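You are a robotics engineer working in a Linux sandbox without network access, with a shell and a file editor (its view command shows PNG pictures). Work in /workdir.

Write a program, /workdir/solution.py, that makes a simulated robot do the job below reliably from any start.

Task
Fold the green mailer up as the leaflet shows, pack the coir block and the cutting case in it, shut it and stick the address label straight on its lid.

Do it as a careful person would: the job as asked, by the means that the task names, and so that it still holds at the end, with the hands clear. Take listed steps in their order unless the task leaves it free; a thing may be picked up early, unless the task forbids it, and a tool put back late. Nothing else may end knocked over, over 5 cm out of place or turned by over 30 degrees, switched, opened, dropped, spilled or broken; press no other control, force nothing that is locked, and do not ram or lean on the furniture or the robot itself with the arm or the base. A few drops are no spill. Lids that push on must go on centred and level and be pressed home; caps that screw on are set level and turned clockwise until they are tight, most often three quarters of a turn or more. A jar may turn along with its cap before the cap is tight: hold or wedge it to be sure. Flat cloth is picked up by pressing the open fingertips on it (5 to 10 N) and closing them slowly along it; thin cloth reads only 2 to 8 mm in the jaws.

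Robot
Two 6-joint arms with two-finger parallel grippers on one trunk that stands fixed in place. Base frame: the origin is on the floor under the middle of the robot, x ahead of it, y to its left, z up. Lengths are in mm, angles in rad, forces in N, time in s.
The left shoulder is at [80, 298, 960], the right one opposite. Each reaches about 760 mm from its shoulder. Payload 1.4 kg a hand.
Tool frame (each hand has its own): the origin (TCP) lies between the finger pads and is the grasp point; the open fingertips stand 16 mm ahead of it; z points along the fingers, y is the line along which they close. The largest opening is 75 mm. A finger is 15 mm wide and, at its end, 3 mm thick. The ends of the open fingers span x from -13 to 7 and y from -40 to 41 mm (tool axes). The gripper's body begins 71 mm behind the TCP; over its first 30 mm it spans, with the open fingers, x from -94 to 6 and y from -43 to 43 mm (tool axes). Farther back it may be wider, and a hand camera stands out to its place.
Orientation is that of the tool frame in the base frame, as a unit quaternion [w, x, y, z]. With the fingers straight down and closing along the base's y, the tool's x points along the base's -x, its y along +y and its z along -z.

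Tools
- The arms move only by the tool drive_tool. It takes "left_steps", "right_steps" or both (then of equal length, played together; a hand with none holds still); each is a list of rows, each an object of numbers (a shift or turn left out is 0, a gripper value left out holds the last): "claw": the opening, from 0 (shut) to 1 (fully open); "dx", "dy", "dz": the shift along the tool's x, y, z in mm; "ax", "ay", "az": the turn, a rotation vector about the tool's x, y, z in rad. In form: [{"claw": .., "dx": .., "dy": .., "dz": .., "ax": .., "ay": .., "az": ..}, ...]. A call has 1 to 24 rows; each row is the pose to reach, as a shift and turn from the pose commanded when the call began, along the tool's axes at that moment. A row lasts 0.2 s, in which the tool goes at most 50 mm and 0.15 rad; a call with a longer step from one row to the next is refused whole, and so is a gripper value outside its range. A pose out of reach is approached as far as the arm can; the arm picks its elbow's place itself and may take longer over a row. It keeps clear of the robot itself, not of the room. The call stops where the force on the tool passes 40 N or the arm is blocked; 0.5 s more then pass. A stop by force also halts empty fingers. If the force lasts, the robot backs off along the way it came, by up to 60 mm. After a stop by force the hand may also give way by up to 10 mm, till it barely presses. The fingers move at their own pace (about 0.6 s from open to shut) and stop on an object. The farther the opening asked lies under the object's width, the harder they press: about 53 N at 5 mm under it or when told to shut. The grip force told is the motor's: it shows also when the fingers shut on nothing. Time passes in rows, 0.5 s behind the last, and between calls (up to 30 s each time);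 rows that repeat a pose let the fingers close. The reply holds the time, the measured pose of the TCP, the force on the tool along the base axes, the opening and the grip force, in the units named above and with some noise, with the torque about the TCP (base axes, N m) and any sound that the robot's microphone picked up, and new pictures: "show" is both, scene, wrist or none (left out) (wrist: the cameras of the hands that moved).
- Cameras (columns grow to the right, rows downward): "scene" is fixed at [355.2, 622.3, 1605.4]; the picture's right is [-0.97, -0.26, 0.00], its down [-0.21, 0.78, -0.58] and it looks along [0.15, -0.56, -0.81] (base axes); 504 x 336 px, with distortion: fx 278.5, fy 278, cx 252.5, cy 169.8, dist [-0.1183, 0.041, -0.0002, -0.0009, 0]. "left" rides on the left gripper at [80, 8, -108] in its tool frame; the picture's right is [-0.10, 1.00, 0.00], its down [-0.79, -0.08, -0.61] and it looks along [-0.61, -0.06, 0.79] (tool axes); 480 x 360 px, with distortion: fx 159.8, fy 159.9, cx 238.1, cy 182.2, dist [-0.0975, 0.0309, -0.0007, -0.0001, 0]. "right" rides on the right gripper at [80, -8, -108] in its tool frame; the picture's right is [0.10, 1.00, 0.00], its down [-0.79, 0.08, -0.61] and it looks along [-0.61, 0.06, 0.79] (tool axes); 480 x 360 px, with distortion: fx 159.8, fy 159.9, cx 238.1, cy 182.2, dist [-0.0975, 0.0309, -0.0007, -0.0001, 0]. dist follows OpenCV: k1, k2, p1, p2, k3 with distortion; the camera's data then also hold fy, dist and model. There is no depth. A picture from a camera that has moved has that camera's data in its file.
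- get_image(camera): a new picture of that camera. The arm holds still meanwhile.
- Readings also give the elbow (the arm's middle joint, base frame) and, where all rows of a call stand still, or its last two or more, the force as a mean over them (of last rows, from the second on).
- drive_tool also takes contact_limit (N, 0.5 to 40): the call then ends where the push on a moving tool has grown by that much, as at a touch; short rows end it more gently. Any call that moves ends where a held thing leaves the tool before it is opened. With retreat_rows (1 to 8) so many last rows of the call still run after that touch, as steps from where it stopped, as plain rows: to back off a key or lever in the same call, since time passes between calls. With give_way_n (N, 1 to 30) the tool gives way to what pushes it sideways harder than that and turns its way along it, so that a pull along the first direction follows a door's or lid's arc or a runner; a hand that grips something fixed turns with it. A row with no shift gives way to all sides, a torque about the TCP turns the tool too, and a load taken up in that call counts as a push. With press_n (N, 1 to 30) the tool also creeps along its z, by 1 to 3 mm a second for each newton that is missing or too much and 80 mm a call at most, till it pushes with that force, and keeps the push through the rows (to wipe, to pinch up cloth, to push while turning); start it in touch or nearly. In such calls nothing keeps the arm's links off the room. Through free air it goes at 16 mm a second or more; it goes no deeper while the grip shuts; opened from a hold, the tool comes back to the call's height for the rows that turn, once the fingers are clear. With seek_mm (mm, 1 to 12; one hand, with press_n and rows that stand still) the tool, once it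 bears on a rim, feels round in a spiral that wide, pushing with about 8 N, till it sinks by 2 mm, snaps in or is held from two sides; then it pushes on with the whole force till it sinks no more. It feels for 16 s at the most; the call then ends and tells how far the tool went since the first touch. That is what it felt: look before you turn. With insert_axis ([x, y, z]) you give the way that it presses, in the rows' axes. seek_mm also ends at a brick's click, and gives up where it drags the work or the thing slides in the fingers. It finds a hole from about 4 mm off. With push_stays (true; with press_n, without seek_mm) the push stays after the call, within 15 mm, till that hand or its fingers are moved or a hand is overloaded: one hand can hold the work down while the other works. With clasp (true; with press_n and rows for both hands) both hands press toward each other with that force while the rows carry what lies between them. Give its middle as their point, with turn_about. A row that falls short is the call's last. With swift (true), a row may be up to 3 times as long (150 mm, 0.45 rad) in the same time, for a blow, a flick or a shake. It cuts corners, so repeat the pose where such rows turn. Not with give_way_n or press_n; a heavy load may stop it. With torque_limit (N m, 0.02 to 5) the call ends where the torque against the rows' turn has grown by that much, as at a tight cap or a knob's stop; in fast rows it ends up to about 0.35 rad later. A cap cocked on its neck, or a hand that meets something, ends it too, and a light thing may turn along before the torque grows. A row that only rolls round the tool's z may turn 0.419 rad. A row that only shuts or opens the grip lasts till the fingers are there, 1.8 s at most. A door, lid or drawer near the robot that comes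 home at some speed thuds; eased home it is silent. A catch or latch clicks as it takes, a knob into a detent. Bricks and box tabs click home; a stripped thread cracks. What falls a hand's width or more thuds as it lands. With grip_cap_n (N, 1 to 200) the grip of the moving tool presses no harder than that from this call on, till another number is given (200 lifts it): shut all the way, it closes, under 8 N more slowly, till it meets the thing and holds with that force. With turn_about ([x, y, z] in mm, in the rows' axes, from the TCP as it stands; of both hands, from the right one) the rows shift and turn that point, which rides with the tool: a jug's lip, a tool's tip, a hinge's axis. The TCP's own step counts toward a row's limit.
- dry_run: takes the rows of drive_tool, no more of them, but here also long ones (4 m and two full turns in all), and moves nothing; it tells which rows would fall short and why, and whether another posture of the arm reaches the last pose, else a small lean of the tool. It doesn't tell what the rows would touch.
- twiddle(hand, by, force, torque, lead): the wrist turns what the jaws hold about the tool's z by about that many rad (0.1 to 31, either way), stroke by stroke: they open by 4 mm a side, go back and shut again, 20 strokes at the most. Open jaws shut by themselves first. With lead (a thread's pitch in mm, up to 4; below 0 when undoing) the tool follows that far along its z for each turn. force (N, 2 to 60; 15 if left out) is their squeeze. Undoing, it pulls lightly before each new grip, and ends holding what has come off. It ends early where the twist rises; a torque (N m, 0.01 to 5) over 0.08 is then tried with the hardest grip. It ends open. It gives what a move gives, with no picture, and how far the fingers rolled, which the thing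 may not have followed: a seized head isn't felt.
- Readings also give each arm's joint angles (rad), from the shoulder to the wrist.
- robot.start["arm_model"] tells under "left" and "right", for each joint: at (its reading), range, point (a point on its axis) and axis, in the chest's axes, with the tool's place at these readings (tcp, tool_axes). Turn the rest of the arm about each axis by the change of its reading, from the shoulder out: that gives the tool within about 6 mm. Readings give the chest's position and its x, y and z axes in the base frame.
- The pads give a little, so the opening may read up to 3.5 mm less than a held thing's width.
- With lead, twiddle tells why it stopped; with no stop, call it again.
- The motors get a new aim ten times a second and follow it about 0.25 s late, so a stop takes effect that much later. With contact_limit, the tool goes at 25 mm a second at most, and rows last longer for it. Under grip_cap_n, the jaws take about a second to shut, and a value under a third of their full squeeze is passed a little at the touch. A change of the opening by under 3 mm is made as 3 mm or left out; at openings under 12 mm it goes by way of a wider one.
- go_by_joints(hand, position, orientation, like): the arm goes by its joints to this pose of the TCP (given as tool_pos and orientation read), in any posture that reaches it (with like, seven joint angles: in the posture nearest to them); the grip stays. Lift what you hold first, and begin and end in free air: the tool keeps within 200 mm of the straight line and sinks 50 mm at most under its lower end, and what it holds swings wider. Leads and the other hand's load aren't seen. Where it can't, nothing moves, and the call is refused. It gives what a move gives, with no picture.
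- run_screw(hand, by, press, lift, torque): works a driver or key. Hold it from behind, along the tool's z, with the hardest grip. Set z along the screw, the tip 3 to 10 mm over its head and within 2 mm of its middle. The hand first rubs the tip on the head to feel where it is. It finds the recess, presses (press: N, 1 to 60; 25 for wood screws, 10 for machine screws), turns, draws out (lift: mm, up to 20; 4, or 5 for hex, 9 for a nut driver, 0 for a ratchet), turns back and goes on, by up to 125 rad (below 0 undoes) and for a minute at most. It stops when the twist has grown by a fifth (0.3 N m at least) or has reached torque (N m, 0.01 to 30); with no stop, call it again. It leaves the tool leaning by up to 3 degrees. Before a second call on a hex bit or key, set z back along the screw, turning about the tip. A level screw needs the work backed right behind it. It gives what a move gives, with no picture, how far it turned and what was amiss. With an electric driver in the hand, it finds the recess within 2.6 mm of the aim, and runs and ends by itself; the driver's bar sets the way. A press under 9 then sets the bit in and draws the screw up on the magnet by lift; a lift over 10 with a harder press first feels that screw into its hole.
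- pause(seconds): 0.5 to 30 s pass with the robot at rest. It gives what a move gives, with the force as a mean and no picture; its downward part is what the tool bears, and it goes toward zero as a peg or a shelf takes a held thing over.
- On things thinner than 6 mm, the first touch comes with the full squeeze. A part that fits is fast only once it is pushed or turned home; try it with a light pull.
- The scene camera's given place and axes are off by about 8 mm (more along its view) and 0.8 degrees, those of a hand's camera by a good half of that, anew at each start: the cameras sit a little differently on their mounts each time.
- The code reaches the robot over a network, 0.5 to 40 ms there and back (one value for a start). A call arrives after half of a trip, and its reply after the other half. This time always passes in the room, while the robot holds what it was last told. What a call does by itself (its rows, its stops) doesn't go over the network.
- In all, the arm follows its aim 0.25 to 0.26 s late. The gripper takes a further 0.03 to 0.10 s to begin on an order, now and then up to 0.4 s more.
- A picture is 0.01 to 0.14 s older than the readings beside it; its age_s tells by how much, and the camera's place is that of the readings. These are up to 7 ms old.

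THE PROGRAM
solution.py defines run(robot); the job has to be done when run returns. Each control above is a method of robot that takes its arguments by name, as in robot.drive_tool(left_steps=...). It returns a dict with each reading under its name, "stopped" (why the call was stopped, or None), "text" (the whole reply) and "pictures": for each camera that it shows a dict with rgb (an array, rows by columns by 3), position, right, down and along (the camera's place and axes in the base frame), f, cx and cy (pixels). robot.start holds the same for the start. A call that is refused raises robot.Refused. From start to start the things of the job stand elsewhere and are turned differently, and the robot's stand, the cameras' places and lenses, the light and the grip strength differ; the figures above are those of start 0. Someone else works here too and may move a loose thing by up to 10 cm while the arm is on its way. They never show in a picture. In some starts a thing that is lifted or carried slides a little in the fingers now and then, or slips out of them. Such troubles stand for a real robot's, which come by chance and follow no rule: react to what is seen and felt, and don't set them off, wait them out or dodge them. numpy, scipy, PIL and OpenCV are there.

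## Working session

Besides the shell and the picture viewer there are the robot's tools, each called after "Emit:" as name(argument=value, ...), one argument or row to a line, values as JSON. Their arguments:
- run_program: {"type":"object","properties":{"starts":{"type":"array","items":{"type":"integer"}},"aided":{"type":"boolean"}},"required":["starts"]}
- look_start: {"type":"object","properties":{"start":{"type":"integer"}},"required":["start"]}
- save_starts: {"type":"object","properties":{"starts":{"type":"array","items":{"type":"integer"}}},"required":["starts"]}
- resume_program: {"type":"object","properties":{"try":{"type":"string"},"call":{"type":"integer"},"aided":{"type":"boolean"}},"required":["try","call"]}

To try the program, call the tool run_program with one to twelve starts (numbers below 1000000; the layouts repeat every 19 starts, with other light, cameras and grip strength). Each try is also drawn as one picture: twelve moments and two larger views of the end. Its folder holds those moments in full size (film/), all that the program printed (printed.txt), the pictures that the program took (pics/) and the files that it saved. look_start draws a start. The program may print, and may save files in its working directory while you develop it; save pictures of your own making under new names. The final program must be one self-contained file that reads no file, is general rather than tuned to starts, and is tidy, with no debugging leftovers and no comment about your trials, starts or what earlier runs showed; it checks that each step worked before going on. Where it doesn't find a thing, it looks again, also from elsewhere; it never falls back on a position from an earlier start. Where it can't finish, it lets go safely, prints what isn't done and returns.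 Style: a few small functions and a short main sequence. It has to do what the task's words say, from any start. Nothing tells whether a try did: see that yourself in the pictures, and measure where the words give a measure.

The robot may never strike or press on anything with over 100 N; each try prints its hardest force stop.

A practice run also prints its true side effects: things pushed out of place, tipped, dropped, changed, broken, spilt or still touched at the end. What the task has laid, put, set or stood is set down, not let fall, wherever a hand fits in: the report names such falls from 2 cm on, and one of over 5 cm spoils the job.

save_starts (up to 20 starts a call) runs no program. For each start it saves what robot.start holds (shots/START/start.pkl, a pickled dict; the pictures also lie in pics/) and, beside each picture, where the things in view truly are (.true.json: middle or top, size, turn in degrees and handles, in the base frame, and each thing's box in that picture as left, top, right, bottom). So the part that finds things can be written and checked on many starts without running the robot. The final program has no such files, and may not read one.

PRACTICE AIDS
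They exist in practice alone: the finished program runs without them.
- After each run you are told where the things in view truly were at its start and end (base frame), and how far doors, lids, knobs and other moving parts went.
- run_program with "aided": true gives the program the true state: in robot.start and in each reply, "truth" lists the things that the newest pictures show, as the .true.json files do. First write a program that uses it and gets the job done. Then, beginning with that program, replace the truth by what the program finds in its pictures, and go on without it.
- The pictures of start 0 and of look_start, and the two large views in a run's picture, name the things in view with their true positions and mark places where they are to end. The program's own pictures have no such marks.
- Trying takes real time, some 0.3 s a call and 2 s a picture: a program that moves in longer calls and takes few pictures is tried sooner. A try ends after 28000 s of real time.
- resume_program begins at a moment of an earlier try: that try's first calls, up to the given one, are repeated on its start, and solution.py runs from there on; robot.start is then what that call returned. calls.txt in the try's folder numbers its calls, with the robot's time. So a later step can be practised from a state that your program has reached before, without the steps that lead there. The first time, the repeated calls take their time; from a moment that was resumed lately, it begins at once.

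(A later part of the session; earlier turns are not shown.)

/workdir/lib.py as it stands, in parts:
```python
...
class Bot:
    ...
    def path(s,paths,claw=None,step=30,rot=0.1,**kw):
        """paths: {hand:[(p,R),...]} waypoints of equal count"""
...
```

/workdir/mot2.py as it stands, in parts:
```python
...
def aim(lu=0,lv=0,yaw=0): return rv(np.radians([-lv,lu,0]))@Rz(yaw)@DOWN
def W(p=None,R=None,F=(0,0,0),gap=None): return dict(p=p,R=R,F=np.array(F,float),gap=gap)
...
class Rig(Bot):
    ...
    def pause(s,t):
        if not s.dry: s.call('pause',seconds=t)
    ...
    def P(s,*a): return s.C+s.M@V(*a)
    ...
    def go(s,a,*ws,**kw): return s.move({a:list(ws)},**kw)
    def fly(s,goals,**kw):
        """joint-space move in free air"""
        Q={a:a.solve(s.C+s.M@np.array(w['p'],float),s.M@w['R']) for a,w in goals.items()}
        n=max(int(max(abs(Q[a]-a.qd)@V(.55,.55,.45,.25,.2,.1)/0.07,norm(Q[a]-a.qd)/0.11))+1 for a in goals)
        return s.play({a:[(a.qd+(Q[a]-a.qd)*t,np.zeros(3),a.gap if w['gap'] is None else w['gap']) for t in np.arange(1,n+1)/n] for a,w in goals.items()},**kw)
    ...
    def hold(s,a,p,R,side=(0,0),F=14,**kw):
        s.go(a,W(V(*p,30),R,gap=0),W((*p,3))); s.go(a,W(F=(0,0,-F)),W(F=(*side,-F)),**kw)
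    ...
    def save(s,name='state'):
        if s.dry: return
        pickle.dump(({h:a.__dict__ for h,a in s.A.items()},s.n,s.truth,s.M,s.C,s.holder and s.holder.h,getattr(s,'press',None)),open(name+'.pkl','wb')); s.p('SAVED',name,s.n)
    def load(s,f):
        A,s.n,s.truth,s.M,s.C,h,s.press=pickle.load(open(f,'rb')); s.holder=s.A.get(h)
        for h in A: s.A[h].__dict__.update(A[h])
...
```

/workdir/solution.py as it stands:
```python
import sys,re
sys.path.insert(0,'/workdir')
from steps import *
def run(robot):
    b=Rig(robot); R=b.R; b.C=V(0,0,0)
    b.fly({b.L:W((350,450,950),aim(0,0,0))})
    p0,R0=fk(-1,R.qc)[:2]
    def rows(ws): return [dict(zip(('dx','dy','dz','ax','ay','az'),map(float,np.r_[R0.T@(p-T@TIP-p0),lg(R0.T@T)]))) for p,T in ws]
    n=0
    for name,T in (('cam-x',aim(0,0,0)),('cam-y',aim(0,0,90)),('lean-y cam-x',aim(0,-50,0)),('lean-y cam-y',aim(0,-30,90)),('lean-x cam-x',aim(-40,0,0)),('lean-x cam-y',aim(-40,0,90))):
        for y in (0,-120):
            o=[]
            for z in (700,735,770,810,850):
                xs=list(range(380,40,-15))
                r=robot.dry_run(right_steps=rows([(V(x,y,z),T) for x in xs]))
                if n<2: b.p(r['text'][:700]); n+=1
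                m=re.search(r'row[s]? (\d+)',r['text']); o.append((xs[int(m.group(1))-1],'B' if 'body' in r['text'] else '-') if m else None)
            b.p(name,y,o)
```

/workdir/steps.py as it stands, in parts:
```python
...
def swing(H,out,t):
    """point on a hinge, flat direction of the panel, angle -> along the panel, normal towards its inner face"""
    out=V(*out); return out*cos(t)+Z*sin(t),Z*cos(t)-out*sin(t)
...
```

```bash
cd /workdir; cat lib.py kin2.py mot2.py
```

```text
import numpy as np, pickle, sys, os, json
from scipy.spatial.transform import Rotation as Rot
np.set_printoptions(precision=1,suppress=True,linewidth=200)
def Rq(q): return Rot.from_quat([q[1],q[2],q[3],q[0]]).as_matrix()
def qR(R):
    q=Rot.from_matrix(R).as_quat(); return [float(q[3]),float(q[0]),float(q[1]),float(q[2])]
def rv(v): return Rot.from_rotvec(v).as_matrix()
def lg(R): return Rot.from_matrix(R).as_rotvec()
def Rx(a): return rv([np.radians(a),0,0])
def Ry(a): return rv([0,np.radians(a),0])
def Rz(a): return rv([0,0,np.radians(a)])
def V(*a): return np.array(a,float)
DOWN=np.diag([-1.,1,-1])
class Kin:
    def __init__(s,m,chest=(0,0,960)):
        k=[0,1,3,4,5,6]
        s.at=np.array(m['at'])[k]; s.rng=np.array(m['range'])[k]; s.pt=np.array(m['point'])[k]+chest
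        s.ax=np.array(m['axis'])[k]; s.ax/=np.linalg.norm(s.ax,axis=1)[:,None]
        s.tcp=np.array(m['tcp'])+chest; s.R=Rot.from_matrix(np.array(m['tool_axes']).T).as_matrix()
    def fk(s,q):
        R=np.eye(3); t=np.zeros(3); P=[];A=[]
        for i in range(6):
            P.append(R@s.pt[i]+t); A.append(R@s.ax[i])
            a=s.ax[i]; th=q[i]-s.at[i]; K=np.array([[0,-a[2],a[1]],[a[2],0,-a[0]],[-a[1],a[0],0]])
            r=np.eye(3)+np.sin(th)*K+(1-np.cos(th))*K@K
            t=t+R@(s.pt[i]-r@s.pt[i]); R=R@r
        return R@s.tcp+t,R@s.R,np.array(P),np.array(A)
    def ik(s,p,R,q=None):
        q=np.array(q if q is not None else [s.at[0],0.8,1.2,1.0,1.57,0.])
        for it in range(60):
            p0,R0,P,A=s.fk(q); e=np.r_[p-p0,200*lg(R@R0.T)]
            if np.linalg.norm(e)<0.1: break
            J=np.vstack([np.cross(A,p0-P).T,200*A.T])
            dq=np.linalg.solve(J.T@J+100*np.eye(6),J.T@e); dq*=min(1,0.4/abs(dq).max())
            q=np.clip(q+dq,s.rng[:,0],s.rng[:,1])
        return q,np.linalg.norm(e)
class Bot:
    def __init__(s,robot):
        s.r=robot; s.last=robot.start; s.n=0; s.log=open('log.txt','w'); s.truth={}
        s.cmd={h:s.meas(h) for h in('left','right')}
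        s.take(robot.start)
    def p(s,*a): print(*a,file=s.log,flush=True)
    def meas(s,h): return np.array(s.last[h+'_tool_pos']),Rq(s.last[h+'_orientation'])
    def take(s,r):
        if 'left_tool_pos' in r: s.last=r
        for t in r.get('truth',[]): s.truth[t['name'].replace('green mailer ','')]=t
    def call(s,name,**kw):
        r=getattr(s.r,name)(**kw); s.n+=1; s.take(r)
        extra=[l for l in r['text'].split('\n') if not l.startswith(('left_','right_','chest','time_s','pictures','truth')) and 'joints allow' not in l]
        s.extra=extra
        return r
    def angles(s,r=None):
        r=r or s.last
        return {t['name'].replace('green mailer ','').replace('right ','R').replace('left ','L'):t['now'] for t in r.get('truth',[]) if 'now' in t and abs(t['now'])>0.5}
    def path(s,paths,claw=None,step=30,rot=0.1,**kw):
        """paths: {hand:[(p,R),...]} waypoints of equal count"""
        rows={h:[] for h in paths}; cur=dict(s.cmd)
        for i in range(len(next(iter(paths.values())))):
            n=1
            for h in paths:
                p,R=paths[h][i]; n=max(n,int(np.ceil(max(np.linalg.norm(p-cur[h][0])/step,np.linalg.norm(lg(cur[h][1].T@R))/rot))))
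            for h in paths:
                p,R=paths[h][i]; p0,R0=cur[h]; w=lg(R0.T@R)
                rows[h]+=[(p0+(p-p0)*(k+1)/n,R0@rv(w*(k+1)/n)) for k in range(n)]; cur[h]=(np.array(p,float),R)
        N=len(next(iter(rows.values())))
        for a in range(0,N,24):
            k=dict(kw)
            if a+24<N: k.pop('show',None)
            for h in paths:
                p0,R0=s.cmd[h]
                k[h+'_steps']=[dict(zip(('dx','dy','dz','ax','ay','az'),map(float,np.r_[R0.T@(p-p0),lg(R0.T@R)]))) for p,R in rows[h][a:a+24]]
                c=claw.get(h) if isinstance(claw,dict) else claw
                if c is not None: k[h+'_steps'][0]['claw']=c
            r=s.call('drive_tool',**k)
            for h in paths:
                if r['stopped']:
                    pts=[s.cmd[h]]+rows[h][a:a+24]; m=s.meas(h)[0]; best=None
                    for (p0,R0),(p1,R1) in zip(pts,pts[1:]):
                        d=p1-p0; f=np.clip((m-p0)@d/max(d@d,1e-6),0,1); c=p0+f*d
                        if best is None or np.linalg.norm(c-m)<best[0]: best=(np.linalg.norm(c-m),c,R0@rv(f*lg(R0.T@R1)))
                    s.cmd[h]=best[1:]
                else: s.cmd[h]=rows[h][a:a+24][-1]
                s.p(s.n,h[0],'cmd',s.cmd[h][0],'d',s.meas(h)[0]-s.cmd[h][0],'r',np.degrees(lg(s.meas(h)[1]@s.cmd[h][1].T)),'F',np.array(r[h+'_contact_force']),'w',r[h+'_width'],s.angles(r) if 'show' in k else '',*[e[:150] for e in s.extra])
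            if r['stopped']: break
        return r
    def go(s,h,p,R=None,**kw): return s.path({h:[(np.array(p,float),s.cmd[h][1] if R is None else R)]},**kw)
    def by(s,h,d,**kw): return s.go(h,s.cmd[h][0]+d,**kw)
    def settle(s,h,p,R=None,tol=1.0,n=4,mask=(1,1,1),**kw):
        for i in range(n):
            e=(p-s.meas(h)[0])*mask
            if np.linalg.norm(e)<tol: break
            Rn=s.cmd[h][1] if R is None else R@s.meas(h)[1].T@s.cmd[h][1]
            s.go(h,s.cmd[h][0]+e,Rn,**kw)
    def pic(s,c):
        r=s.call('get_image',camera=c); s.p(s.n,'pic',c,s.angles(r)); return r['pictures'][c]
    def save(s,name='state'):
        pickle.dump((s.cmd,s.n,s.truth),open(name+'.pkl','wb')); s.p('SAVED',name,s.n)
    def load(s,f):
        s.cmd,s.n,s.truth=pickle.load(open(f,'rb'))
from lib import *
UPPER,FORE,NECK,WRIST=264.,252.3,74.,V(-44,0,-166.6)
LO=np.radians([-150,-88,3,-74,-88,-118]); HI=np.radians([150,118,161,102,88,118])
def base(s): return V(60,300*s,960)
def rot(k,a):
    a=np.asarray(a,float); R=np.zeros(a.shape+(3,3)); i,j=(k+1)%3,(k+2)%3
    R[...,k,k]=1; R[...,i,i]=R[...,j,j]=np.cos(a); R[...,j,i]=np.sin(a); R[...,i,j]=-np.sin(a); return R
def fk(s,q):
    q=np.asarray(q); A=rot(2,q[...,0]); pts=[base(s)+0*A[...,0]]; pts.append(pts[0]+20*A[...,0]); F=A
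    for k,l in ((1,UPPER),(2,FORE),(3,NECK)):
        F=F@rot(1,q[...,k]); pts.append(pts[-1]+l*F[...,2])
    R=F@rot(0,q[...,4])@rot(2,q[...,5])
    axes=[A[...,2],A[...,1],A[...,1],A[...,1],F[...,0],R[...,2]]
    return pts[-1]-R@WRIST,R,np.stack(pts+pts[-1:],-2),np.stack(axes,-2)
def ik(s,p,R):
    w=p+R@WRIST-base(s); q0=np.arctan2(w[...,1],w[...,0]); T=rot(2,-q0)@R; z=T[...,2]
    d=np.arctan2(z[...,0],z[...,2])%(2*np.pi); q4=-np.arcsin(z[...,1].clip(-1,1))
    r=np.hypot(w[...,0],w[...,1])-20-NECK*np.sin(d); h=w[...,2]-NECK*np.cos(d)
    c=(r*r+h*h-UPPER**2-FORE**2)/(2*UPPER*FORE); q2=np.arccos(c.clip(-1,1))-np.maximum(c-1,0)
    q1=np.arctan2(r,h)-np.arctan2(FORE*np.sin(q2),UPPER+FORE*np.cos(q2))
    T=rot(0,-q4)@rot(1,-d)@T
    return np.stack([q0,q1,q2,d-q1-q2,q4,np.arctan2(T[...,1,0],T[...,0,0])],-1)
def margin(q): return np.degrees(np.minimum(q-LO,HI-q))
if __name__=='__main__':
    for n in (0,3,7):
        st=pickle.load(open(f'/workdir/shots/{n}/start.pkl','rb'))
        for h,s in (('left',1),('right',-1)):
            k=Kin(st['arm_model'][h])
            for q in (k.at,V(.3,.9,1.3,-.5,1.,1.2),V(-.3,.5,2,.5,2.5,-1.5)):
                p,R=k.fk(q)[:2]; m=ik(s,p,R); print(h,np.degrees(q),np.degrees(m),np.linalg.norm(fk(s,m)[0]-p).round(3))
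from kin2 import *
LAG=V(4,14,10,11,8,9)/1000
KP=V(80,80,80,10,10,10)*1000
TIP=V(0,0,16); X,Y,Z=np.eye(3)
sin=lambda a: np.sin(np.radians(a)); cos=lambda a: np.cos(np.radians(a))
norm=np.linalg.norm
def unit(v): return np.array(v,float)/norm(v)
def tool(z,x):
    z=unit(z); x=unit(np.array(x,float)-z*(np.array(x,float)@z)); return np.array([x,np.cross(z,x),z]).T
def aim(lu=0,lv=0,yaw=0): return rv(np.radians([-lv,lu,0]))@Rz(yaw)@DOWN
def W(p=None,R=None,F=(0,0,0),gap=None): return dict(p=p,R=R,F=np.array(F,float),gap=gap)
class Arm:
    def __init__(s,h,st):
        s.h=h; s.s=1 if h=='left' else -1; s.off=np.zeros(6); s.B=np.eye(3); s.t=np.zeros(3); s.read(st)
        s.qc=s.q.copy(); s.qd=s.q.copy(); s.dir=np.zeros(6); s.push=np.zeros(3); s.gap=75.
    def read(s,r):
        s.q=ik(s.s,np.array(r[s.h+'_tool_pos']),Rq(r[s.h+'_orientation'])); s.width=r[s.h+'_width']; s.F=np.array(r[s.h+'_contact_force'])
    def tip(s,q=None):
        p,R=fk(s.s,(s.q if q is None else q)+s.off)[:2]; return s.B@(p+R@TIP)+s.t,s.B@R
    @property
    def goal(s): return s.tip(s.qd)
    def joints(s,p,R): return ik(s.s,(p-R@TIP-s.t)@s.B,s.B.T@R)-s.off
    def solve(s,p,R):
        q=s.joints(p,R)
        if margin(q).min()<0 and not Rig.dry: raise RuntimeError(f'{s.h} cannot reach {p} {q*57.3}')
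        return q
    def jac(s,q):
        p,R,P,A=fk(s.s,q); return np.cross(A,p+R@TIP-P)
    def felt(s): return np.linalg.lstsq(s.jac(s.q)/KP[:,None],s.qc-LAG*s.dir-s.q,rcond=None)[0]
class Rig(Bot):
    M=np.eye(3); C=np.zeros(3); dry=None; holder=None
    def __init__(s,robot):
        super().__init__(robot); s.A={h:Arm(h,robot.start) for h in('left','right')}; s.L,s.R=s.A['left'],s.A['right']
    def take(s,r):
        super().take(r)
        if hasattr(s,'A') and 'left_tool_pos' in r:
            for a in s.A.values(): a.read(r)
    def play(s,qs,tag='',**kw):
        """qs: {arm:[(q,F,gap)...]}"""
        rows={}
        for a,Q in qs.items():
            rows[a]=[]
            for q,F,gap in Q:
                a.dir=np.clip(a.dir+(q-a.qd)/0.002,-1,1); a.qd=q; a.push=F; a.gap=gap
                rows[a].append((np.clip(q+LAG*a.dir+a.jac(q)@F/KP,LO+.01,HI-.01),gap))
        if s.dry: return s.dry(s,qs,tag)
        fine={a:[] for a in qs}; prev={a:a.qc for a in qs}
        for i in range(len(next(iter(qs.values())))):
            n=1
            for a in qs:
                (p0,R0),(p1,R1)=fk(a.s,prev[a])[:2],fk(a.s,rows[a][i][0])[:2]
                n=max(n,int(max(norm(p1-p0)/46,norm(lg(R0.T@R1))/0.14))+1)
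            for a in qs:
                q,c=rows[a][i]; fine[a]+=[(prev[a]+(q-prev[a])*(j+1)/n,c) for j in range(n)]; prev[a]=q
        rows=fine; N=len(next(iter(rows.values())))
        for i0 in range(0,N,24):
            k=dict(kw)
            if i0+24<N: k.pop('show',None)
            for a in qs:
                p0,R0=fk(a.s,a.qc)[:2]; k[a.h+'_steps']=[]
                for qc,gap in rows[a][i0:i0+24]:
                    p,R=fk(a.s,qc)[:2]; a.qc=qc
                    k[a.h+'_steps'].append(dict(zip(('dx','dy','dz','ax','ay','az','claw'),map(float,np.r_[R0.T@(p-p0),lg(R0.T@R),gap/75]))))
            r=s.call('drive_tool',**k)
            if r['stopped'] or i0+24>=N:
                for a in qs:
                    p,R=a.tip(); g=a.goal
                    if tag or r['stopped'] or s.extra: s.p(s.n,tag,a.h[0],s.loc(g[0]).round().astype(int),'d',(s.M.T@(p-g[0])).round().astype(int),'f',s.M.T@a.felt(),'w',round(a.width),*[e[:150] for e in s.extra])
                if 'show' in k: s.p('   ',s.state())
            if r['stopped']: raise RuntimeError(r['stopped'])
        return r
    def state(s,r=None):
        r=r or s.last; t=[t for t in r.get('truth',[]) if t['name']=='green mailer']
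        return ' '.join(f'{k.replace(" wall","")}:{v:.0f}' for k,v in s.angles(r).items())+(f' | box {np.array(t[0]["centre"]).astype(int)} {t[0]["yaw"]+90} tilt {t[0]["tilt"]}' if t else '')
    def pic(s,c):
        if s.dry: return
        r=s.call('get_image',camera=c); s.p(s.n,'pic',c,s.state(r)); return r['pictures'][c]
    def pause(s,t):
        if not s.dry: s.call('pause',seconds=t)
    def loc(s,p): return s.M.T@(p-s.C)
    def P(s,*a): return s.C+s.M@V(*a)
    def move(s,paths,step=25,rot=0.09,**kw):
        """waypoints W(...) in the box frame"""
        qs={a:[] for a in paths}; cur={a:(*a.goal,a.push,a.gap) for a in paths}
        for i in range(max(map(len,paths.values()))):
            n=1; nxt={}
            for a in paths:
                w=paths[a][min(i,len(paths[a])-1)]; p0,R0,F0,c0=cur[a]
                p=p0 if w['p'] is None else s.C+s.M@np.array(w['p'],float); R=R0 if w['R'] is None else s.M@w['R']; F=s.M@w['F']
                nxt[a]=(p,R,F,c0 if w['gap'] is None else w['gap'])
                n=max(n,int(np.ceil(max(norm(p-p0)/step,norm(lg(R0.T@R))/rot,norm(F-F0)/3,abs(nxt[a][3]-c0)/20)-0.02)))
            for a,(p,R,F,c) in nxt.items():
                p0,R0,F0,c0=cur[a]; w=lg(R0.T@R)
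                for t in np.arange(1,n+1)/n: qs[a].append((a.solve(p0+(p-p0)*t,R0@rv(w*t)),F0+(F-F0)*t,c0+(c-c0)*t))
            cur=nxt
        return s.play(qs,**kw)
    def go(s,a,*ws,**kw): return s.move({a:list(ws)},**kw)
    def fly(s,goals,**kw):
        """joint-space move in free air"""
        Q={a:a.solve(s.C+s.M@np.array(w['p'],float),s.M@w['R']) for a,w in goals.items()}
        n=max(int(max(abs(Q[a]-a.qd)@V(.55,.55,.45,.25,.2,.1)/0.07,norm(Q[a]-a.qd)/0.11))+1 for a in goals)
        return s.play({a:[(a.qd+(Q[a]-a.qd)*t,np.zeros(3),a.gap if w['gap'] is None else w['gap']) for t in np.arange(1,n+1)/n] for a,w in goals.items()},**kw)
    def here(s,a): return s.loc(a.goal[0])
    def back(s,a,d,**kw):
        """draw back along the tool"""
        return s.go(a,W(),W(s.here(a)-d*(s.M.T@a.goal[1])[:,2]),**kw)
    def hold(s,a,p,R,side=(0,0),F=14,**kw):
        s.go(a,W(V(*p,30),R,gap=0),W((*p,3))); s.go(a,W(F=(0,0,-F)),W(F=(*side,-F)),**kw)
    def unhold(s,a,d=70,**kw):
        s.go(a,W(F=a.push*Z),W(),W(s.here(a)+(0,0,d)),**kw)
    def reach(s,a,n,tol=0.8,tries=4,most=3,**kw):
        """raise or lower the push along n (box frame) until the tip is at its goal along n"""
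        nb=s.M@n
        for i in range(tries):
            e=(a.goal[0]-a.tip()[0])@nb
            if s.dry or abs(e)<tol: break
            j=a.jac(a.qd)@nb
            s.go(a,W(F=s.M.T@a.push+n*np.clip(e/(j@(j/KP)),-most,most)),**kw)
    def save(s,name='state'):
        if s.dry: return
        pickle.dump(({h:a.__dict__ for h,a in s.A.items()},s.n,s.truth,s.M,s.C,s.holder and s.holder.h,getattr(s,'press',None)),open(name+'.pkl','wb')); s.p('SAVED',name,s.n)
    def load(s,f):
        A,s.n,s.truth,s.M,s.C,h,s.press=pickle.load(open(f,'rb')); s.holder=s.A.get(h)
        for h in A: s.A[h].__dict__.update(A[h])
    def sync(s,*cams,dry=None):
        """box pose from truth"""
        if s.dry:
            if dry: s.C=V(*dry[:2],735); s.M=Rz(dry[2])
            return
        s.truth={}
        for c in cams or('scene',): s.pic(c)
        T=s.truth
        yaw=[np.arctan2(*(np.array(T[k]['axis'])[[1,0]]*g))+o for k,g,o in (('left outer wall',1,0),('right outer wall',-1,0),('front wall',1,-np.pi/2),('back wall',-1,-np.pi/2)) if k in T]
        loc={'left outer wall':(0,95.7),'right outer wall':(0,-95.7),'front wall':(-51.5,0),'back wall':(51.5,0)}
        M=rv([0,0,np.angle(np.exp(1j*np.array(yaw)).sum())])
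        c=[np.array(T[k]['pivot'])-M@V(*loc[k],0) for k in loc if k in T]+([np.array(T['green mailer']['centre'])] if 'green mailer' in T else [])
        s.M=M; s.C=np.r_[np.mean(c,0)[:2],735]; s.p('sync',s.C,np.degrees(lg(M)[2]).round(1))
def start0(b):
    b.L.off=V(-16.1,2.2,-2.5,26.6,-42.9,73.8)/1000; b.R.off=V(-4.1,11.3,-6.8,32,21.9,40.5)/1000
    for a,x in ((b.L,V(5.4,-2.5,-1.3,3.9,2.8,0.2)),(b.R,V(2.3,1.3,-0.3,-4,0,4.2))):
        a.B=rv(x[3:]/1000); a.t=V(463,121,735)+x[:3]-a.B@V(463,121,735)
    b.M=Rz(7.6); b.C=V(463,121,735)
```

```bash
cd /workdir; cat steps.py box.py; cat dry.py; cat ll; cat sheet.py
```

```text
from mot2 import *
def turn(b,C,yaw,N=10):
    """two fingertips press on the flat blank and carry it"""
    d=(yaw-np.degrees(lg(b.M)[2])+180)%360-180; C=V(*C,735); C0=b.C; M0=b.M; b.M=np.eye(3); paths={}
    for a in (b.L,b.R):
        R=aim(-20,20*a.s,-30*a.s); P=[(C-C0)*t+Rz(d*(t-.5))@V(0,85*a.s,0)+(0,0,3) for t in np.linspace(0,1,7)]
        F=[unit(q-p)*0.36*N-Z*N for p,q in zip(P,P[1:])]
        paths[a]=[W(P[0]+60*Z,R,gap=0),W(P[0]),W(F=-Z*N),W(F=F[0])]+[W(p,F=f) for p,f in zip(P[1:],F)]+[W(F=-Z*N),W(),W(P[-1]+80*Z)]
    b.fly({a:p[0] for a,p in paths.items()})
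    b.move({a:p[1:3] for a,p in paths.items()},tag='press')
    b.move({a:p[3:-3] for a,p in paths.items()},step=12,tag='turn')
    b.move({a:p[-3:] for a,p in paths.items()})
    b.C=C; b.M=Rz(d)@M0
def swing(H,out,t):
    """point on a hinge, flat direction of the panel, angle -> along the panel, normal towards its inner face"""
    out=V(*out); return out*cos(t)+Z*sin(t),Z*cos(t)-out*sin(t)
def peg(H,out,length,t,slope,M,depth=14):
    """waypoint of a shut fingertip under a panel at angle t"""
    e,n=swing(H,out,t); r=length-depth
    return W(V(*H,1.5)+e*r-n*(4+depth*np.tan(np.radians(max(slope-t,0)))),F=n*M/r*1000)
def front(b):
    L,R=b.L,b.R; v=62; P=aim(-50,0,90); H=aim(5,15,-90)
    b.fly({R:W((-150,v,60),P,gap=0),L:W((63,v-20,70),H,gap=0)})
    b.hold(L,(63,v-20),H,(-1,0),tag='hold')
    arc=lambda t,M=.33: peg((51.5,v),-X,161.5,t,48,M)
    b.go(R,W((-135,v,-25)),W((-96,v,-25)),tag='under',show='wrist')
    b.go(R,arc(0,0),*[arc(t) for t in (8,20,32,45)],step=12,tag='floor',show='wrist'); b.pause(4)
    b.go(R,*[arc(t,0) for t in (32,20,8)],W((-96,v,-25)),tag='down',show='wrist')
    b.unhold(L,50); b.hold(L,(30,v-20),H,(-3,0),tag='hold')
    arc=lambda t,M=.3: peg((-51.5,v),-X,58.5,t,48,M)
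    b.go(R,arc(0,0),*[arc(t) for t in (10,25,45)],step=6,tag='f45',show='wrist')
    b.go(R,*[arc(t) for t in (60,75,90,105)],step=6,tag='f105',show='wrist')
    b.go(R,*[arc(t) for t in (120,135,152)],step=6,tag='f152')
    b.reach(R,swing(0,-X,152)[1],tag='reach'); b.pause(5); b.pic('right')
    b.go(R,*[arc(t,.3*(t-90)/62) for t in (135,115,90)],W((-75,v,50)),W((-90,v,110)),step=12,tag='off',show='wrist')
    b.unhold(L,110)
def back(b,t0):
    L,R=b.L,b.R
    def grip(t,F=0,out=0,gap=None):
        e,n=swing(0,X,t); d=cos(55)*e+sin(55)*Y; return W(V(51.5,50,1.5)+e*180+d*out,tool(-d,Y),F=F*n,gap=gap)
    H=aim(-8,-5,90)
    b.fly({L:grip(60,out=90,gap=40)}); b.fly({R:W((0,-50,110),H,gap=0)}); b.hold(R,(0,-50),H,(1,0),tag='hold')
    w=grip(t0+10,out=70,gap=40); b.fly({L:w})
    b.go(L,grip(t0,out=65),grip(t0),tag='grasp',show='wrist'); b.go(L,W(gap=0),W(),W(),tag='shut')
    b.go(L,*[grip(t,1.6) for t in np.arange(t0+10,96,10)],grip(96,1.6),tag='b96',show='both')
    b.unhold(R,20); b.go(R,W((-5,-80,70)),W((-60,-90,110),aim(-20,-5,80))); b.fly({R:W((-190,-120,170),aim(-30,0,45))})
    def down(t,N): w=grip(t); w['F']=-Z*N; return w
    b.go(L,*[down(t,3) for t in (96,105,115,125,135,148)],tag='b148',show='both'); b.pause(5)
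    b.go(L,*[down(t,1) for t in (135,120,105,89)],tag='b89'); b.go(L,W(gap=40),W(),grip(89,out=70),tag='off',show='both')
from lib import *
import cv2
def sym(h): return h+[(u,-v) for u,v in h[::-1]]
def symu(h): return h+[(-u,v) for u,v in h[::-1]]
EAR=[(54.5,92.4),(108,92.4),(106.3,116),(92.3,140),(58,140),(55,136)]
# name: parent, point on hinge, axis, outline
PAN={'floor':(None,(0,0),(0,1),sym([(-51.5,95.7),(51.5,95.7)])),
 'front':('floor',(-51.5,0),(0,1),sym([(-98.6,0.1),(-103.4,8.5),(-110,10.5),(-110,93),(-51.5,93)])),
 'back':('floor',(51.5,0),(0,-1),sym([(51.5,93),(110.8,93)])),
 'lid':('back',(110.8,0),(0,-1),sym([(110.8,85),(210.2,85)])),
 'flap':('lid',(210.2,0),(0,-1),sym([(210.2,80),(241.7,80),(250.7,77.6),(258.6,71),(262.8,60)]))}
for n,s in (('L',1),('R',-1)):
    for k,par,v,o in (('fear','front',92.4,[(-u,v) for u,v in EAR]),('bear','back',92.4,EAR),('outer','floor',95.7,symu([(53,95.7),(53,154.8)])),
        ('top',n+'outer',154.8,symu([(50,154.8),(49.2,161.7)])),('inner',n+'top',161.7,symu([(49.2,161.7),(46,219),(9,219),(9,222)])),
        ('wing','lid',85,[(112,85),(118.6,103.4),(131.7,118.3),(154.3,134.3),(186,134.3),(203,85)])):
        PAN[n+k]=(par,(0,s*v),(s,0),[(u,s*v) for u,v in o])
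def frames(ang):
    T={None:(np.eye(3),np.zeros(3))}
    for k,(par,o,ax,_) in PAN.items():
        R,t=T[par]; o=V(*o,1.5); Q=rv(V(*ax,0)*np.radians(ang.get(k,0))); T[k]=(R@Q,t+R@(o-Q@o))
    return T
def filled(o,d=5):
    o=np.array(o,np.float32); u,v=np.meshgrid(np.arange(o[:,0].min(),o[:,0].max(),d*2),np.arange(o[:,1].min(),o[:,1].max(),d*2))
    P=[p for p in zip(u.ravel(),v.ravel()) if cv2.pointPolygonTest(o,(float(p[0]),float(p[1])),False)>=0]
    for a,b in zip(o,np.roll(o,-1,0)): P+=list(np.linspace(a,b,int(np.linalg.norm(b-a)/d)+2))
    return np.array(P)
FILL={k:filled(p[3]) for k,p in PAN.items()}
def panels(ang,fill=False):
    T=frames(ang); out={}
    for k,p in PAN.items():
        o=FILL[k] if fill else np.array(p[3],float); out[k]=np.c_[o,np.full(len(o),1.5)]@T[k][0].T+T[k][1]
    return out
#!/usr/bin/env python3
"""offline check of solution.py: joint margins, hand-hand and hand-table clearance, hand vs folded mailer (b.ang)"""
import sys,pickle,os,runpy
sys.path.insert(0,'/workdir')
from mot2 import *
from box import panels
from scipy.spatial import ConvexHull
def box(x,y,h): return np.array([(a,b,16-c) for a in x for b in y for c in h],float)
NAMES='tip+ fin+ tip- fin- plate motor cam stalk wrist fore'.split()
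def parts(w):
    out=[]
    for g in (1,-1):
        f=lambda h,x,t: box((x,5),(g*w/2,g*(w/2+t)),(h,))
        out+=[np.vstack([f(0,-6,2.5),f(22,-24,5.5)]),np.vstack([f(22,-24,5.5),f(45,-48,15),f(65,-72,23),f(77,-95,23)])]
    return out+[box((-98,6),(-43,43),(77,100)),box((-72,-16),(-28,28),(100,225)),box((65,100),(-18,18),(112,152)),box((-16,70),(-5,5),(130,140))]
def dense(H):
    i,j=np.triu_indices(len(H),1); return np.vstack([H[i]+(H[j]-H[i])*t for t in (0,.2,.4,.6,.8,1)])
def hand(a,q,gap):
    p,R,P,A=fk(a.s,q+a.off); Hs=[p+H@R.T for H in parts(gap)]
    cube=lambda c,r: c+r*np.array([(x,y,z) for x in(-1,1) for y in(-1,1) for z in(-1,1)])
    Hs+=[np.vstack([cube(P[4]+A[4]*40,26),cube(P[4]+A[4]*62,26)]),np.vstack([cube(P[3],28),cube(P[2],28)])]
    return [H@a.B.T+a.t for H in Hs]
def dist(Xp,H):
    E=ConvexHull(H).equations; return (Xp@E[:,:3].T+E[:,3]).max(1).min()
def gap(A,B):
    Xp=np.vstack([dense(H) for H in A]); return min(dist(Xp,H) for H in B)
def dry(s,qs,tag):
    N=len(next(iter(qs.values()))); g=1e9; low={a:1e9 for a in qs}; mar={a:(1e9,0) for a in qs}; hit={a:(99,'') for a in qs}
    ang=getattr(s,'ang',None)
    if ang is not None: PP={k:s.C+v@s.M.T for k,v in panels(ang,fill=True).items() if k not in getattr(s,'skip',())}
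    for i in list(range(0,N,2))+[N-1]:
        st={a:(qs[a][i][0],qs[a][i][2]) if a in qs else (a.qd,a.gap) for a in s.A.values()}
        H={a:hand(a,*st[a]) for a in st}; g=min(g,gap(H[s.L],H[s.R]),gap(H[s.R],H[s.L]))
        for a in qs:
            low[a]=min(low[a],min(h[:,2].min() for h in H[a][4:])-735)
            m=margin(st[a][0]); mar[a]=min(mar[a],(m.min(),m.argmin()))
            if ang is not None:
                for n,h in zip(NAMES,H[a]):
                    E=ConvexHull(h).equations
                    for k,v in PP.items():
                        if v[:,2].max()>742: hit[a]=min(hit[a],((v@E[:,:3].T+E[:,3]).max(1).min()-1.5,n+'/'+k))
    for a in qs: a.q=a.qd
    print(f'{tag:8s} gap {g:4.0f}',*[f'| {a.h[0]} {s.here(a).round().astype(int)} low {low[a]:.0f} mar {mar[a][0]:.0f}(j{mar[a][1]})'+(f' near {hit[a][0]:.0f} {hit[a][1]}' if hit[a][0]<15 else '') for a in qs])
class Fake: start=pickle.load(open('/workdir/shots/0/start.pkl','rb'))
if __name__=='__main__':
    Rig.dry=staticmethod(dry); os.chdir('/workdir/tmp'); runpy.run_path('/workdir/solution.py')['run'](Fake())
#!/bin/bash
d=$(ls -d /workdir/runs/* | sort -V | tail -1); [ -n "$1" ] && d=$(ls -d /workdir/runs/$1* | tail -1); echo $d; cut -c1-220 $d/log.txt | sed 's/  */ /g; s/\[ /[/g'
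#!/usr/bin/env python3
"""sheet.py RUN cam [cols] [scale] [from] [to] [crop x0 y0 x1 y1] -> tmp/c.png"""
import sys,glob,cv2,numpy as np,os
run=sorted(glob.glob(f'/workdir/runs/{sys.argv[1]}*'))[-1] if sys.argv[1]!='last' else max(glob.glob('/workdir/runs/*'),key=lambda p:int(os.path.basename(p).split('_')[0]))
cam=sys.argv[2]; a=sys.argv[3:]
cols=int(a[0]) if a else 4; sc=float(a[1]) if len(a)>1 else 0.7
lo=int(a[2]) if len(a)>2 else 0; hi=int(a[3]) if len(a)>3 else 9999
fs=[f for f in sorted(glob.glob(run+'/pics/*.png')) if any(c in os.path.basename(f) for c in cam.split(',')) and lo<=int(os.path.basename(f).split('_')[0])<=hi]
ims=[]
for f in fs:
    im=cv2.imread(f)
    if len(a)>4: x0,y0,x1,y1=map(int,a[4:8]); im=im[y0:y1,x0:x1]
    else: im=cv2.copyMakeBorder(im,0,360-im.shape[0],0,504-im.shape[1],0)
    im=cv2.resize(im,None,fx=sc,fy=sc,interpolation=cv2.INTER_AREA if sc<1 else cv2.INTER_CUBIC)
    cv2.putText(im,os.path.basename(f)[:-4],(3,14),0,0.5,(0,255,255),1); ims.append(im)
while len(ims)%cols: ims.append(ims[0]*0)
cv2.imwrite('/workdir/tmp/c.png',np.vstack([np.hstack(ims[i:i+cols]) for i in range(0,len(ims),cols)]))
print(run,len(fs))
```

```bash
cd /workdir; cat vis.py; cat tmp/t2.py; cat solution.py; ls runs tmp shots/0 shots/0/pics
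```

```text
import numpy as np, cv2, json
from lib import *
def load(path):
    c=json.load(open(path+'.json')); c['rgb']=cv2.imread(path+'.png')[:,:,::-1].copy(); return c
def campose(c):
    R=np.array([c['right'],c['down'],c['along']],float).T
    return np.array(c['position'],float),Rot.from_matrix(R).as_matrix()
def proj(c,X,pose=None):
    p,R=pose or campose(c); Y=(np.asarray(X,float)-p)@R
    z=np.maximum(Y[...,2],1e-3); x=Y[...,0]/z; y=Y[...,1]/z; k1,k2,p1,p2,k3=c['dist']; r2=x*x+y*y
    g=1+k1*r2+k2*r2*r2
    return np.stack([c['f']*(x*g+2*p1*x*y+p2*(r2+2*x*x))+c['cx'],c['fy']*(y*g+p1*(r2+2*y*y)+2*p2*x*y)+c['cy']],-1)
def rays(c,px,pose=None):
    p,R=pose or campose(c); px=np.asarray(px,float); xd=(px[...,0]-c['cx'])/c['f']; yd=(px[...,1]-c['cy'])/c['fy']
    k1,k2,p1,p2,k3=c['dist']; rd=np.hypot(xd,yd)+1e-9; x,y=xd,yd
    for i in range(8):
        r2=x*x+y*y; xx=xd-(2*p1*x*y+p2*(r2+2*x*x)); yy=yd-(p1*(r2+2*y*y)+2*p2*x*y); rd=np.hypot(xx,yy)+1e-9; r=np.sqrt(r2)+1e-9
        r=r-(r*(1+k1*r*r+k2*r**4)-rd)/(1+3*k1*r*r+5*k2*r**4); x=xx*r/rd; y=yy*r/rd
    return np.stack([x,y,np.ones_like(x)],-1)@R.T
def onplane(c,px,z,pose=None):
    p,R=pose or campose(c); d=rays(c,px,(p,R)); return p+d*((z-p[2])/d[...,2])[...,None]
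def rectify(c,o,M,ur,vr,s,pose=None):
    u,v=np.meshgrid(np.arange(ur[0],ur[1],1/s),np.arange(vr[1],vr[0],-1/s))
    X=o+u[...,None]*M[:,0]+v[...,None]*M[:,1]; px=proj(c,X,pose).astype(np.float32)
    return cv2.remap(c['rgb'],px[...,0],px[...,1],cv2.INTER_CUBIC)
from scipy.ndimage import map_coordinates
from scipy.optimize import least_squares
def greenness(rgb):
    f=rgb.astype(np.float32); return (f[...,1]-np.maximum(f[...,0],f[...,2]))/(f[...,1]+15)
def sample(img,px):
    px=px.astype(np.float32); sh=px.shape[:-1]
    o=cv2.remap(img,px[...,0].reshape(sh[0],-1),px[...,1].reshape(sh[0],-1),cv2.INTER_LINEAR,borderMode=cv2.BORDER_REPLICATE)
    return o.reshape(sh+img.shape[2:])
def find_edges(c,px,n,reach):
    """offset along n (px) of the nearest green-to-pale edge"""
    f=c['rgb'].astype(np.float32); t=np.arange(-reach-3,reach+3.1,0.5)
    prof=sample(f,px[:,None]+n[:,None]*t[None,:,None]); g=greenness(prof); br=prof[...,0]
    a,b=slice(0,-10),slice(10,None)
    ok=(g[:,a]>0.13)&(g[:,b]<0.09)&(br[:,b]>1.25*br[:,a])
    grad=np.gradient(br,axis=1)[:,5:-5]
    sc=np.where(ok,grad,0)*np.exp(-0.5*(t[5:-5]/(reach+1))**2); k=sc.argmax(1); i=np.arange(len(px))
    k=np.clip(k,1,sc.shape[1]-2); y0,y1,y2=grad[i,k-1],grad[i,k],grad[i,k+1]
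    off=t[5:-5][k]+0.5*np.clip(0.5*(y0-y2)/np.minimum(y0-2*y1+y2,-1e-3),-1,1)
    h,w=f.shape[:2]
    return off,(sc.max(1)>1)&(px[:,0]>3)&(px[:,0]<w-4)&(px[:,1]>3)&(px[:,1]<h-4)
HALF=[[(-98.6,0),(-103.4,8.5),(-110,10.5),(-110,93)],[(-108,93),(-106.3,116),(-92.3,140),(-58,140)],[(-53,143),(-53,155.5)],[(-49.2,157),(-46,219),(-10,219)],
 [(10,219),(46,219),(49.2,157)],[(53,155.5),(53,143)],[(58,140),(92.3,140),(106.3,116),(107.5,100)],[(116,97),(118.6,103.4),(131.7,118.3),(154.3,134.3),(186,134.3),(202.2,88)],
 [(212,80),(241.7,80),(250.7,77.6),(258.6,71),(263,60),(263,0)]]
def outline(step=4):
    P=[];N=[]
    for H in HALF:
        H=np.array(H,float)
        for a,b in zip(H,H[1:]):
            L=np.linalg.norm(b-a); n=max(1,int(L/step)); t=(np.arange(n)+.5)/n; d=(b-a)/L
            P.append(a+t[:,None]*(b-a)); N.append(np.tile([-d[1],d[0]],(n,1)))
    P=np.vstack(P);N=np.vstack(N); P=np.vstack([P,P*[1,-1]]);N=np.vstack([N,N*[1,-1]])
    return np.c_[P,np.full(len(P),3.)],np.c_[N,np.zeros(len(N))]
def upd(po,x): return po[0]+x[:3],rv(x[3:]/200)@po[1]
def meas(c,po,P,N,reach):
    px=proj(c,P,po); t=proj(c,P+np.cross([0,0,1],N)*0.5,po)-px; n=np.c_[t[:,1],-t[:,0]]; n/=np.linalg.norm(n,axis=1)[:,None]+1e-9
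    n*=np.sign(((proj(c,P+N*0.5,po)-px)*n).sum(1))[:,None]
    off,ok=find_edges(c,px,n,reach); ok&=((P-po[0])@po[1])[:,2]>30
    return px+n*off[:,None],n,ok
def fit_flat(c,po,P=None,N=None,reaches=(20,20,12,12,8,5,3,2)):
    if P is None: P,N=outline()
    p0=po
    for reach in reaches:
        q,n,ok=meas(c,po,P,N,reach)
        def f(x):
            u=upd(po,x); return np.r_[((proj(c,P[ok],u)-q[ok])*n[ok]).sum(1),(u[0]-p0[0])*0.02*reach,lg(u[1]@p0[1].T)*200*0.01*reach]
        r=least_squares(f,np.zeros(6),loss='soft_l1',f_scale=reach/8,max_nfev=10)
        po=upd(po,r.x)
    return po,ok.sum(),np.median(abs(r.fun))
import sys; sys.path.insert(0,'/workdir')
from vis import *
out,am=pickle.load(open('tmp/cal.pkl','rb'))
K={h:Kin(am[h]) for h in am}
def f(X,show=0):
    o=[]
    for h,x in zip(K,(X[:12],X[12:24])):
        k=K[h]
        for (q,lag,(p,R),(pt,Rt)) in out[h]:
            p0,R0=k.fk(q)[:2]; cp=R0.T@(p-p0); cR=R0.T@R
            p1,R1=k.fk(q+x[:6]/1000)[:2]
            pc=p1+R1@(cp+x[6:9]); Rc=R1@cR@rv(x[9:12]/1000)
            B=Rz(X[26]); pc=B@(pc-V(463,121,735))+V(463,121,735)+V(X[24],X[25],0); Rc=B@Rc
            tipc=cR.T@(V(0,0,16)-cp)
            o.append(np.r_[pc+Rc@tipc-pt-Rt@tipc,lg(Rc@Rt.T)*100])
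    if show: return np.array(o)
    return np.r_[np.concatenate(o),X[:24]/np.tile(np.r_[[60]*6,[5]*3,[10]*3],2),X[24:26]/0.05,X[26]/0.05]
r=least_squares(f,np.zeros(27)); print(f(r.x,1).std(0),r.x[:12].round(1).tolist(),r.x[12:24].round(1).tolist(),r.x[24:])
import sys,re
sys.path.insert(0,'/workdir')
from steps import *
def run(robot):
    b=Rig(robot); R=b.R; b.C=V(0,0,0)
    b.fly({b.L:W((350,450,950),aim(0,0,0))})
    p0,R0=fk(-1,R.qc)[:2]
    def rows(ws): return [dict(zip(('dx','dy','dz','ax','ay','az'),map(float,np.r_[R0.T@(p-T@TIP-p0),lg(R0.T@T)]))) for p,T in ws]
    n=0
    for name,T in (('cam-x',aim(0,0,0)),('cam-y',aim(0,0,90)),('lean-y cam-x',aim(0,-50,0)),('lean-y cam-y',aim(0,-30,90)),('lean-x cam-x',aim(-40,0,0)),('lean-x cam-y',aim(-40,0,90))):
        for y in (0,-120):
            o=[]
            for z in (700,735,770,810,850):
                xs=list(range(380,40,-15))
                r=robot.dry_run(right_steps=rows([(V(x,y,z),T) for x in xs]))
                if n<2: b.p(r['text'][:700]); n+=1
                m=re.search(r'row[s]? (\d+)',r['text']); o.append((xs[int(m.group(1))-1],'B' if 'body' in r['text'] else '-') if m else None)
            b.p(name,y,o)
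runs:
002_start12
003_start0
004_start0
005_start0
006_start0
007_start0
008_start0
009_start0
010_start0
011_start0
012_start0
013_start0
014_start0
015_start0
016_start0
017_start0
018_start0
019_start0
020_start0
021_start0
022_start0
023_start0
024_start0
025_start0

shots/0:
pics
start.pkl

shots/0/pics:
000_left.json
000_left.png
000_left.true.json
000_right.json
000_right.png
000_right.true.json
000_scene.json
000_scene.png
000_scene.true.json

tmp:
a.png
b.png
ba.py
c.png
cal.pkl
f2.py
f3.py
feas.py
log.txt
t.py
t2.py
t3.py
t4.py
top.py
```

View /workdir/start0/pics/000_scene.png

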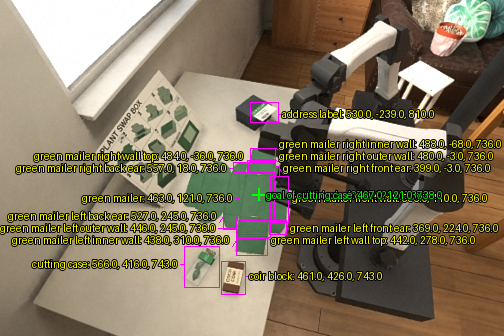

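```bash
cd /workdir
cat >> steps.py <<'E'
def pry(b,N=4.5,top=30,v=-45):
    L,R=b.L,b.R; P=aim(-9,0,90); e=P[:,1]*np.sign(P[0,1])*37.5; H=aim(0,15,-90)
    def at(t,N=0,T=0,out=0,up=0):
        d,n=swing(0,-X,t); return W(V(210.2,v,up)+d*(320.2+out)+e,P,F=n*T-d*N,gap=75)
    b.fly({R:at(0,out=8,up=60),L:W((222,v,70),H,gap=0)})
    b.hold(L,(222,v),H,(-2,0),tag='hold')
    b.go(R,at(0,out=8,up=12),at(0,out=8),at(0,0,-2.5,out=8),step=8,tag='touch')
    b.go(R,at(0,2.5,-2.5,out=8),at(0,2.5,-2.5),at(0,N+1,-2),step=4,tag='in',show='wrist')
    b.go(R,at(0,N,0),at(1,N,.8),at(3,N,1.2),step=5,tag='up3',show='wrist')
    b.go(R,at(8,N,1.3),step=8,tag='up8',show='wrist')
    b.go(R,*[at(t,N,1) for t in np.linspace(8,top,5)[1:]],step=12,tag='top',show='both'); b.pause(4)
    b.go(R,*[at(t,N,.5) for t in np.linspace(top,top*.55,3)[1:]],at(top*.5),at(top*.5,out=30,up=10),step=12,tag='off',show='both')
E
cat > solution.py <<'E'
import sys
sys.path.insert(0,'/workdir')
from steps import *
def run(robot):
    b=Rig(robot); b.load('/workdir/runs/024_start0/s0.pkl')
    pry(b); b.save('s1')
E
./dry.py
```

```text
         gap   19 | r [-81 -45  66] low 132 mar 32(j5) | l [220 -42  69] low 138 mar -4(j2)
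         gap   91 | l [222 -45   3] low 76 mar 7(j2)
hold     gap   91 | l [222 -45   3] low 76 mar 14(j2)
touch    gap   97 | r [-81 -45   6] low 75 mar 32(j5)
in       gap  123 | r [-73 -45   6] low 75 mar 32(j5)
up3      gap  112 | r [-73 -45  23] low 75 mar 32(j5)
up8      gap   99 | r [-70 -45  50] low 99 mar 32(j5)
top      gap   33 | r [-30 -45 166] low 130 mar 22(j3)
off      gap   35 | r [-91 -45 107] low 162 mar 25(j3)
```

```bash
cd /workdir; sed -i 's/H=aim(0,15,-90)$/H=aim(0,28,-90)/' steps.py; ./dry.py | head -3
```

```text
         gap   22 | r [-81 -45  66] low 132 mar 32(j5) | l [222 -45  70] low 122 mar 44(j2)
         gap  116 | l [222 -45   3] low 55 mar 46(j2)
hold     gap  116 | l [222 -45   3] low 55 mar 48(j2)
```

Emit:
resume_program(
  try="024_start0",
  call=10,
  aided=true,
)

```text
start 0: the program ran to its end; ended at 45 s after 10 calls; force stops 0; side effects: swap box flap is still touched; picture: runs/026_start0/film.png
truly, at the start (base frame, mm): green mailer middle [463.0, 121.0, 736.0], turned -82.0 degrees; coir block middle [461.0, 426.0, 743.0], turned -86.0 degrees; green mailer inside top [467.0, 121.0, 738.0], turned -82.0 degrees; cutting case middle [566.0, 416.0, 743.0], turned 76.0 degrees; address label middle [530.0, -239.0, 810.0], turned -115.0 degrees; green mailer right front ear middle [399.0, -3.0, 736.0], turned to -0.0 degrees (shut 90.0, open 0.0); green mailer front wall middle [383.0, 110.0, 736.0], turned to 0.0 degrees (shut 90.0, open 0.0); green mailer right outer wall middle [480.0, -3.0, 736.0], turned to -0.0 degrees (shut 90.0, open 0.0); green mailer left front ear middle [369.0, 224.0, 736.0], turned to -0.0 degrees (shut 90.0, open 0.0); green mailer right wall top middle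 [484.0, -36.0, 736.0], turned to -0.0 degrees (shut 90.0, open 0.0); green mailer right inner wall middle [488.0, -68.0, 736.0], turned to -0.0 degrees (shut 90.0, open 0.0); green mailer left wall top middle [442.0, 278.0, 736.0], turned to -0.0 degrees (shut 90.0, open 0.0); green mailer left inner wall middle [438.0, 310.0, 736.0], turned to -0.0 degrees (shut 90.0, open 0.0); green mailer left outer wall middle [446.0, 245.0, 736.0], turned to -0.0 degrees (shut 90.0, open 0.0); green mailer right back ear middle [557.0, 18.0, 736.0], turned to 0.0 degrees (shut 90.0, open 0.0); green mailer left back ear middle [527.0, 245.0, 736.0], turned to 0.0 degrees (shut 90.0, open 0.0)
truly, at the end (base frame, mm): green mailer middle [414.0, 92.0, 737.0], turned -47.0 degrees; coir block middle [461.0, 426.0, 743.0], turned -86.0 degrees; green mailer inside top [417.0, 94.0, 739.0], turned -47.0 degrees; cutting case middle [566.0, 416.0, 743.0], turned 76.0 degrees; address label middle [530.0, -239.0, 810.0], turned -115.0 degrees; green mailer tuck flap middle [588.0, 252.0, 736.0], turned to 0.6 degrees (shut 90.0, open 0.0); green mailer lid middle [532.0, 201.0, 737.0], turned to -0.2 degrees (shut 90.0, open 0.0); green mailer right lid wing middle [604.0, 123.0, 737.0], turned to 0.0 degrees (shut 90.0, open 0.0); green mailer front wall middle [355.0, 37.0, 737.0], turned to 0.5 degrees (shut 90.0, open 0.0); green mailer right front ear middle [434.0, -47.0, 737.0], turned to -0.1 degrees (shut 90.0, open 0.0); green mailer back wall middle [474.0, 147.0, 738.0], turned to -1.1 degrees (shut 90.0, open 0.0); green mailer left lid wing middle [460.0, 278.0, 737.0], turned to 0.0 degrees (shut 90.0, open 0.0); green mailer right back ear middle [551.0, 61.0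, 738.0], turned to -0.0 degrees (shut 90.0, open 0.0); green mailer right outer wall middle [500.0, -1.0, 737.0], turned to -0.0 degrees (shut 90.0, open 0.0); green mailer right wall top middle [522.0, -25.0, 737.0], turned to -0.1 degrees (shut 90.0, open 0.0); green mailer left front ear middle [278.0, 122.0, 737.0], turned to -0.1 degrees (shut 90.0, open 0.0)
truly, parts that move: green mailer right front ear turns from 90 (shut) to 0 (open) degrees: -0 at the start, -0.1 to -0 on the way, -0.1 at the end; green mailer front wall turns from 90 (shut) to 0 (open) degrees: 0 at the start, 0 to 0.9 on the way, 0.5 at the end; green mailer right outer wall turns from 90 (shut) to 0 (open) degrees: -0 at the start, -0 to -0 on the way, -0 at the end; green mailer left front ear turns from 90 (shut) to 0 (open) degrees: -0 at the start, -0.1 to -0 on the way, -0.1 at the end; green mailer right wall top turns from 90 (shut) to 0 (open) degrees: -0 at the start, -0.1 to -0 on the way, -0.1 at the end; green mailer right inner wall turns from 90 (shut) to 0 (open) degrees: -0 at the start, -0 to -0 on the way, -0 at the end; green mailer left wall top turns from 90 (shut) to 0 (open) degrees: -0 at the start, -0 to -0 on the way, -0 at the end; green mailer left inner wall turns from 90 (shut) to 0 (open) degrees: -0 at the start, -0 to -0 on the way, -0 at the end
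```

```bash
cd /workdir; ./ll; ./sheet.py last right,scene 4 0.6
```

```text
/workdir/runs/026_start0
13 hold l [222 -45 3] d [-3 2 -3] f [-2.1 0.1 -13.3] w 0
14 touch r [-81 -45 6] d [-1 1 0] f [0.1 0.1 -2.6] w 75
15 in r [-73 -45 6] d [2 0 2] f [5.6 0.1 -2.6] w 75
 | box [415 92 737] 43.0 tilt 0
16 up3 r [-73 -45 23] d [3 -1 0] f [4.3 0.4 1.2] w 75
 lid:2 back:2 | box [415 92 743] 43.0 tilt 4
17 up8 r [-70 -45 50] d [3 -2 1] f [3.9 0.5 1. ] w 75
 tuck flap:2 front:1 lid:5 back:4 | box [416 93 757] 43.0 tilt 11
18 top r [-30 -45 166] d [27 2 4] f [-0.2 0.1 0.1] w 75
 tuck flap:1 back:-1 | box [414 92 737] 43.0 tilt 1
20 off r [-91 -45 107] d [3 -2 0] f [-0.3 0.1 0.5] w 75
 tuck flap:1 back:-1 | box [414 92 737] 43.0 tilt 1
SAVED s1 20
/workdir/runs/026_start0 8
```

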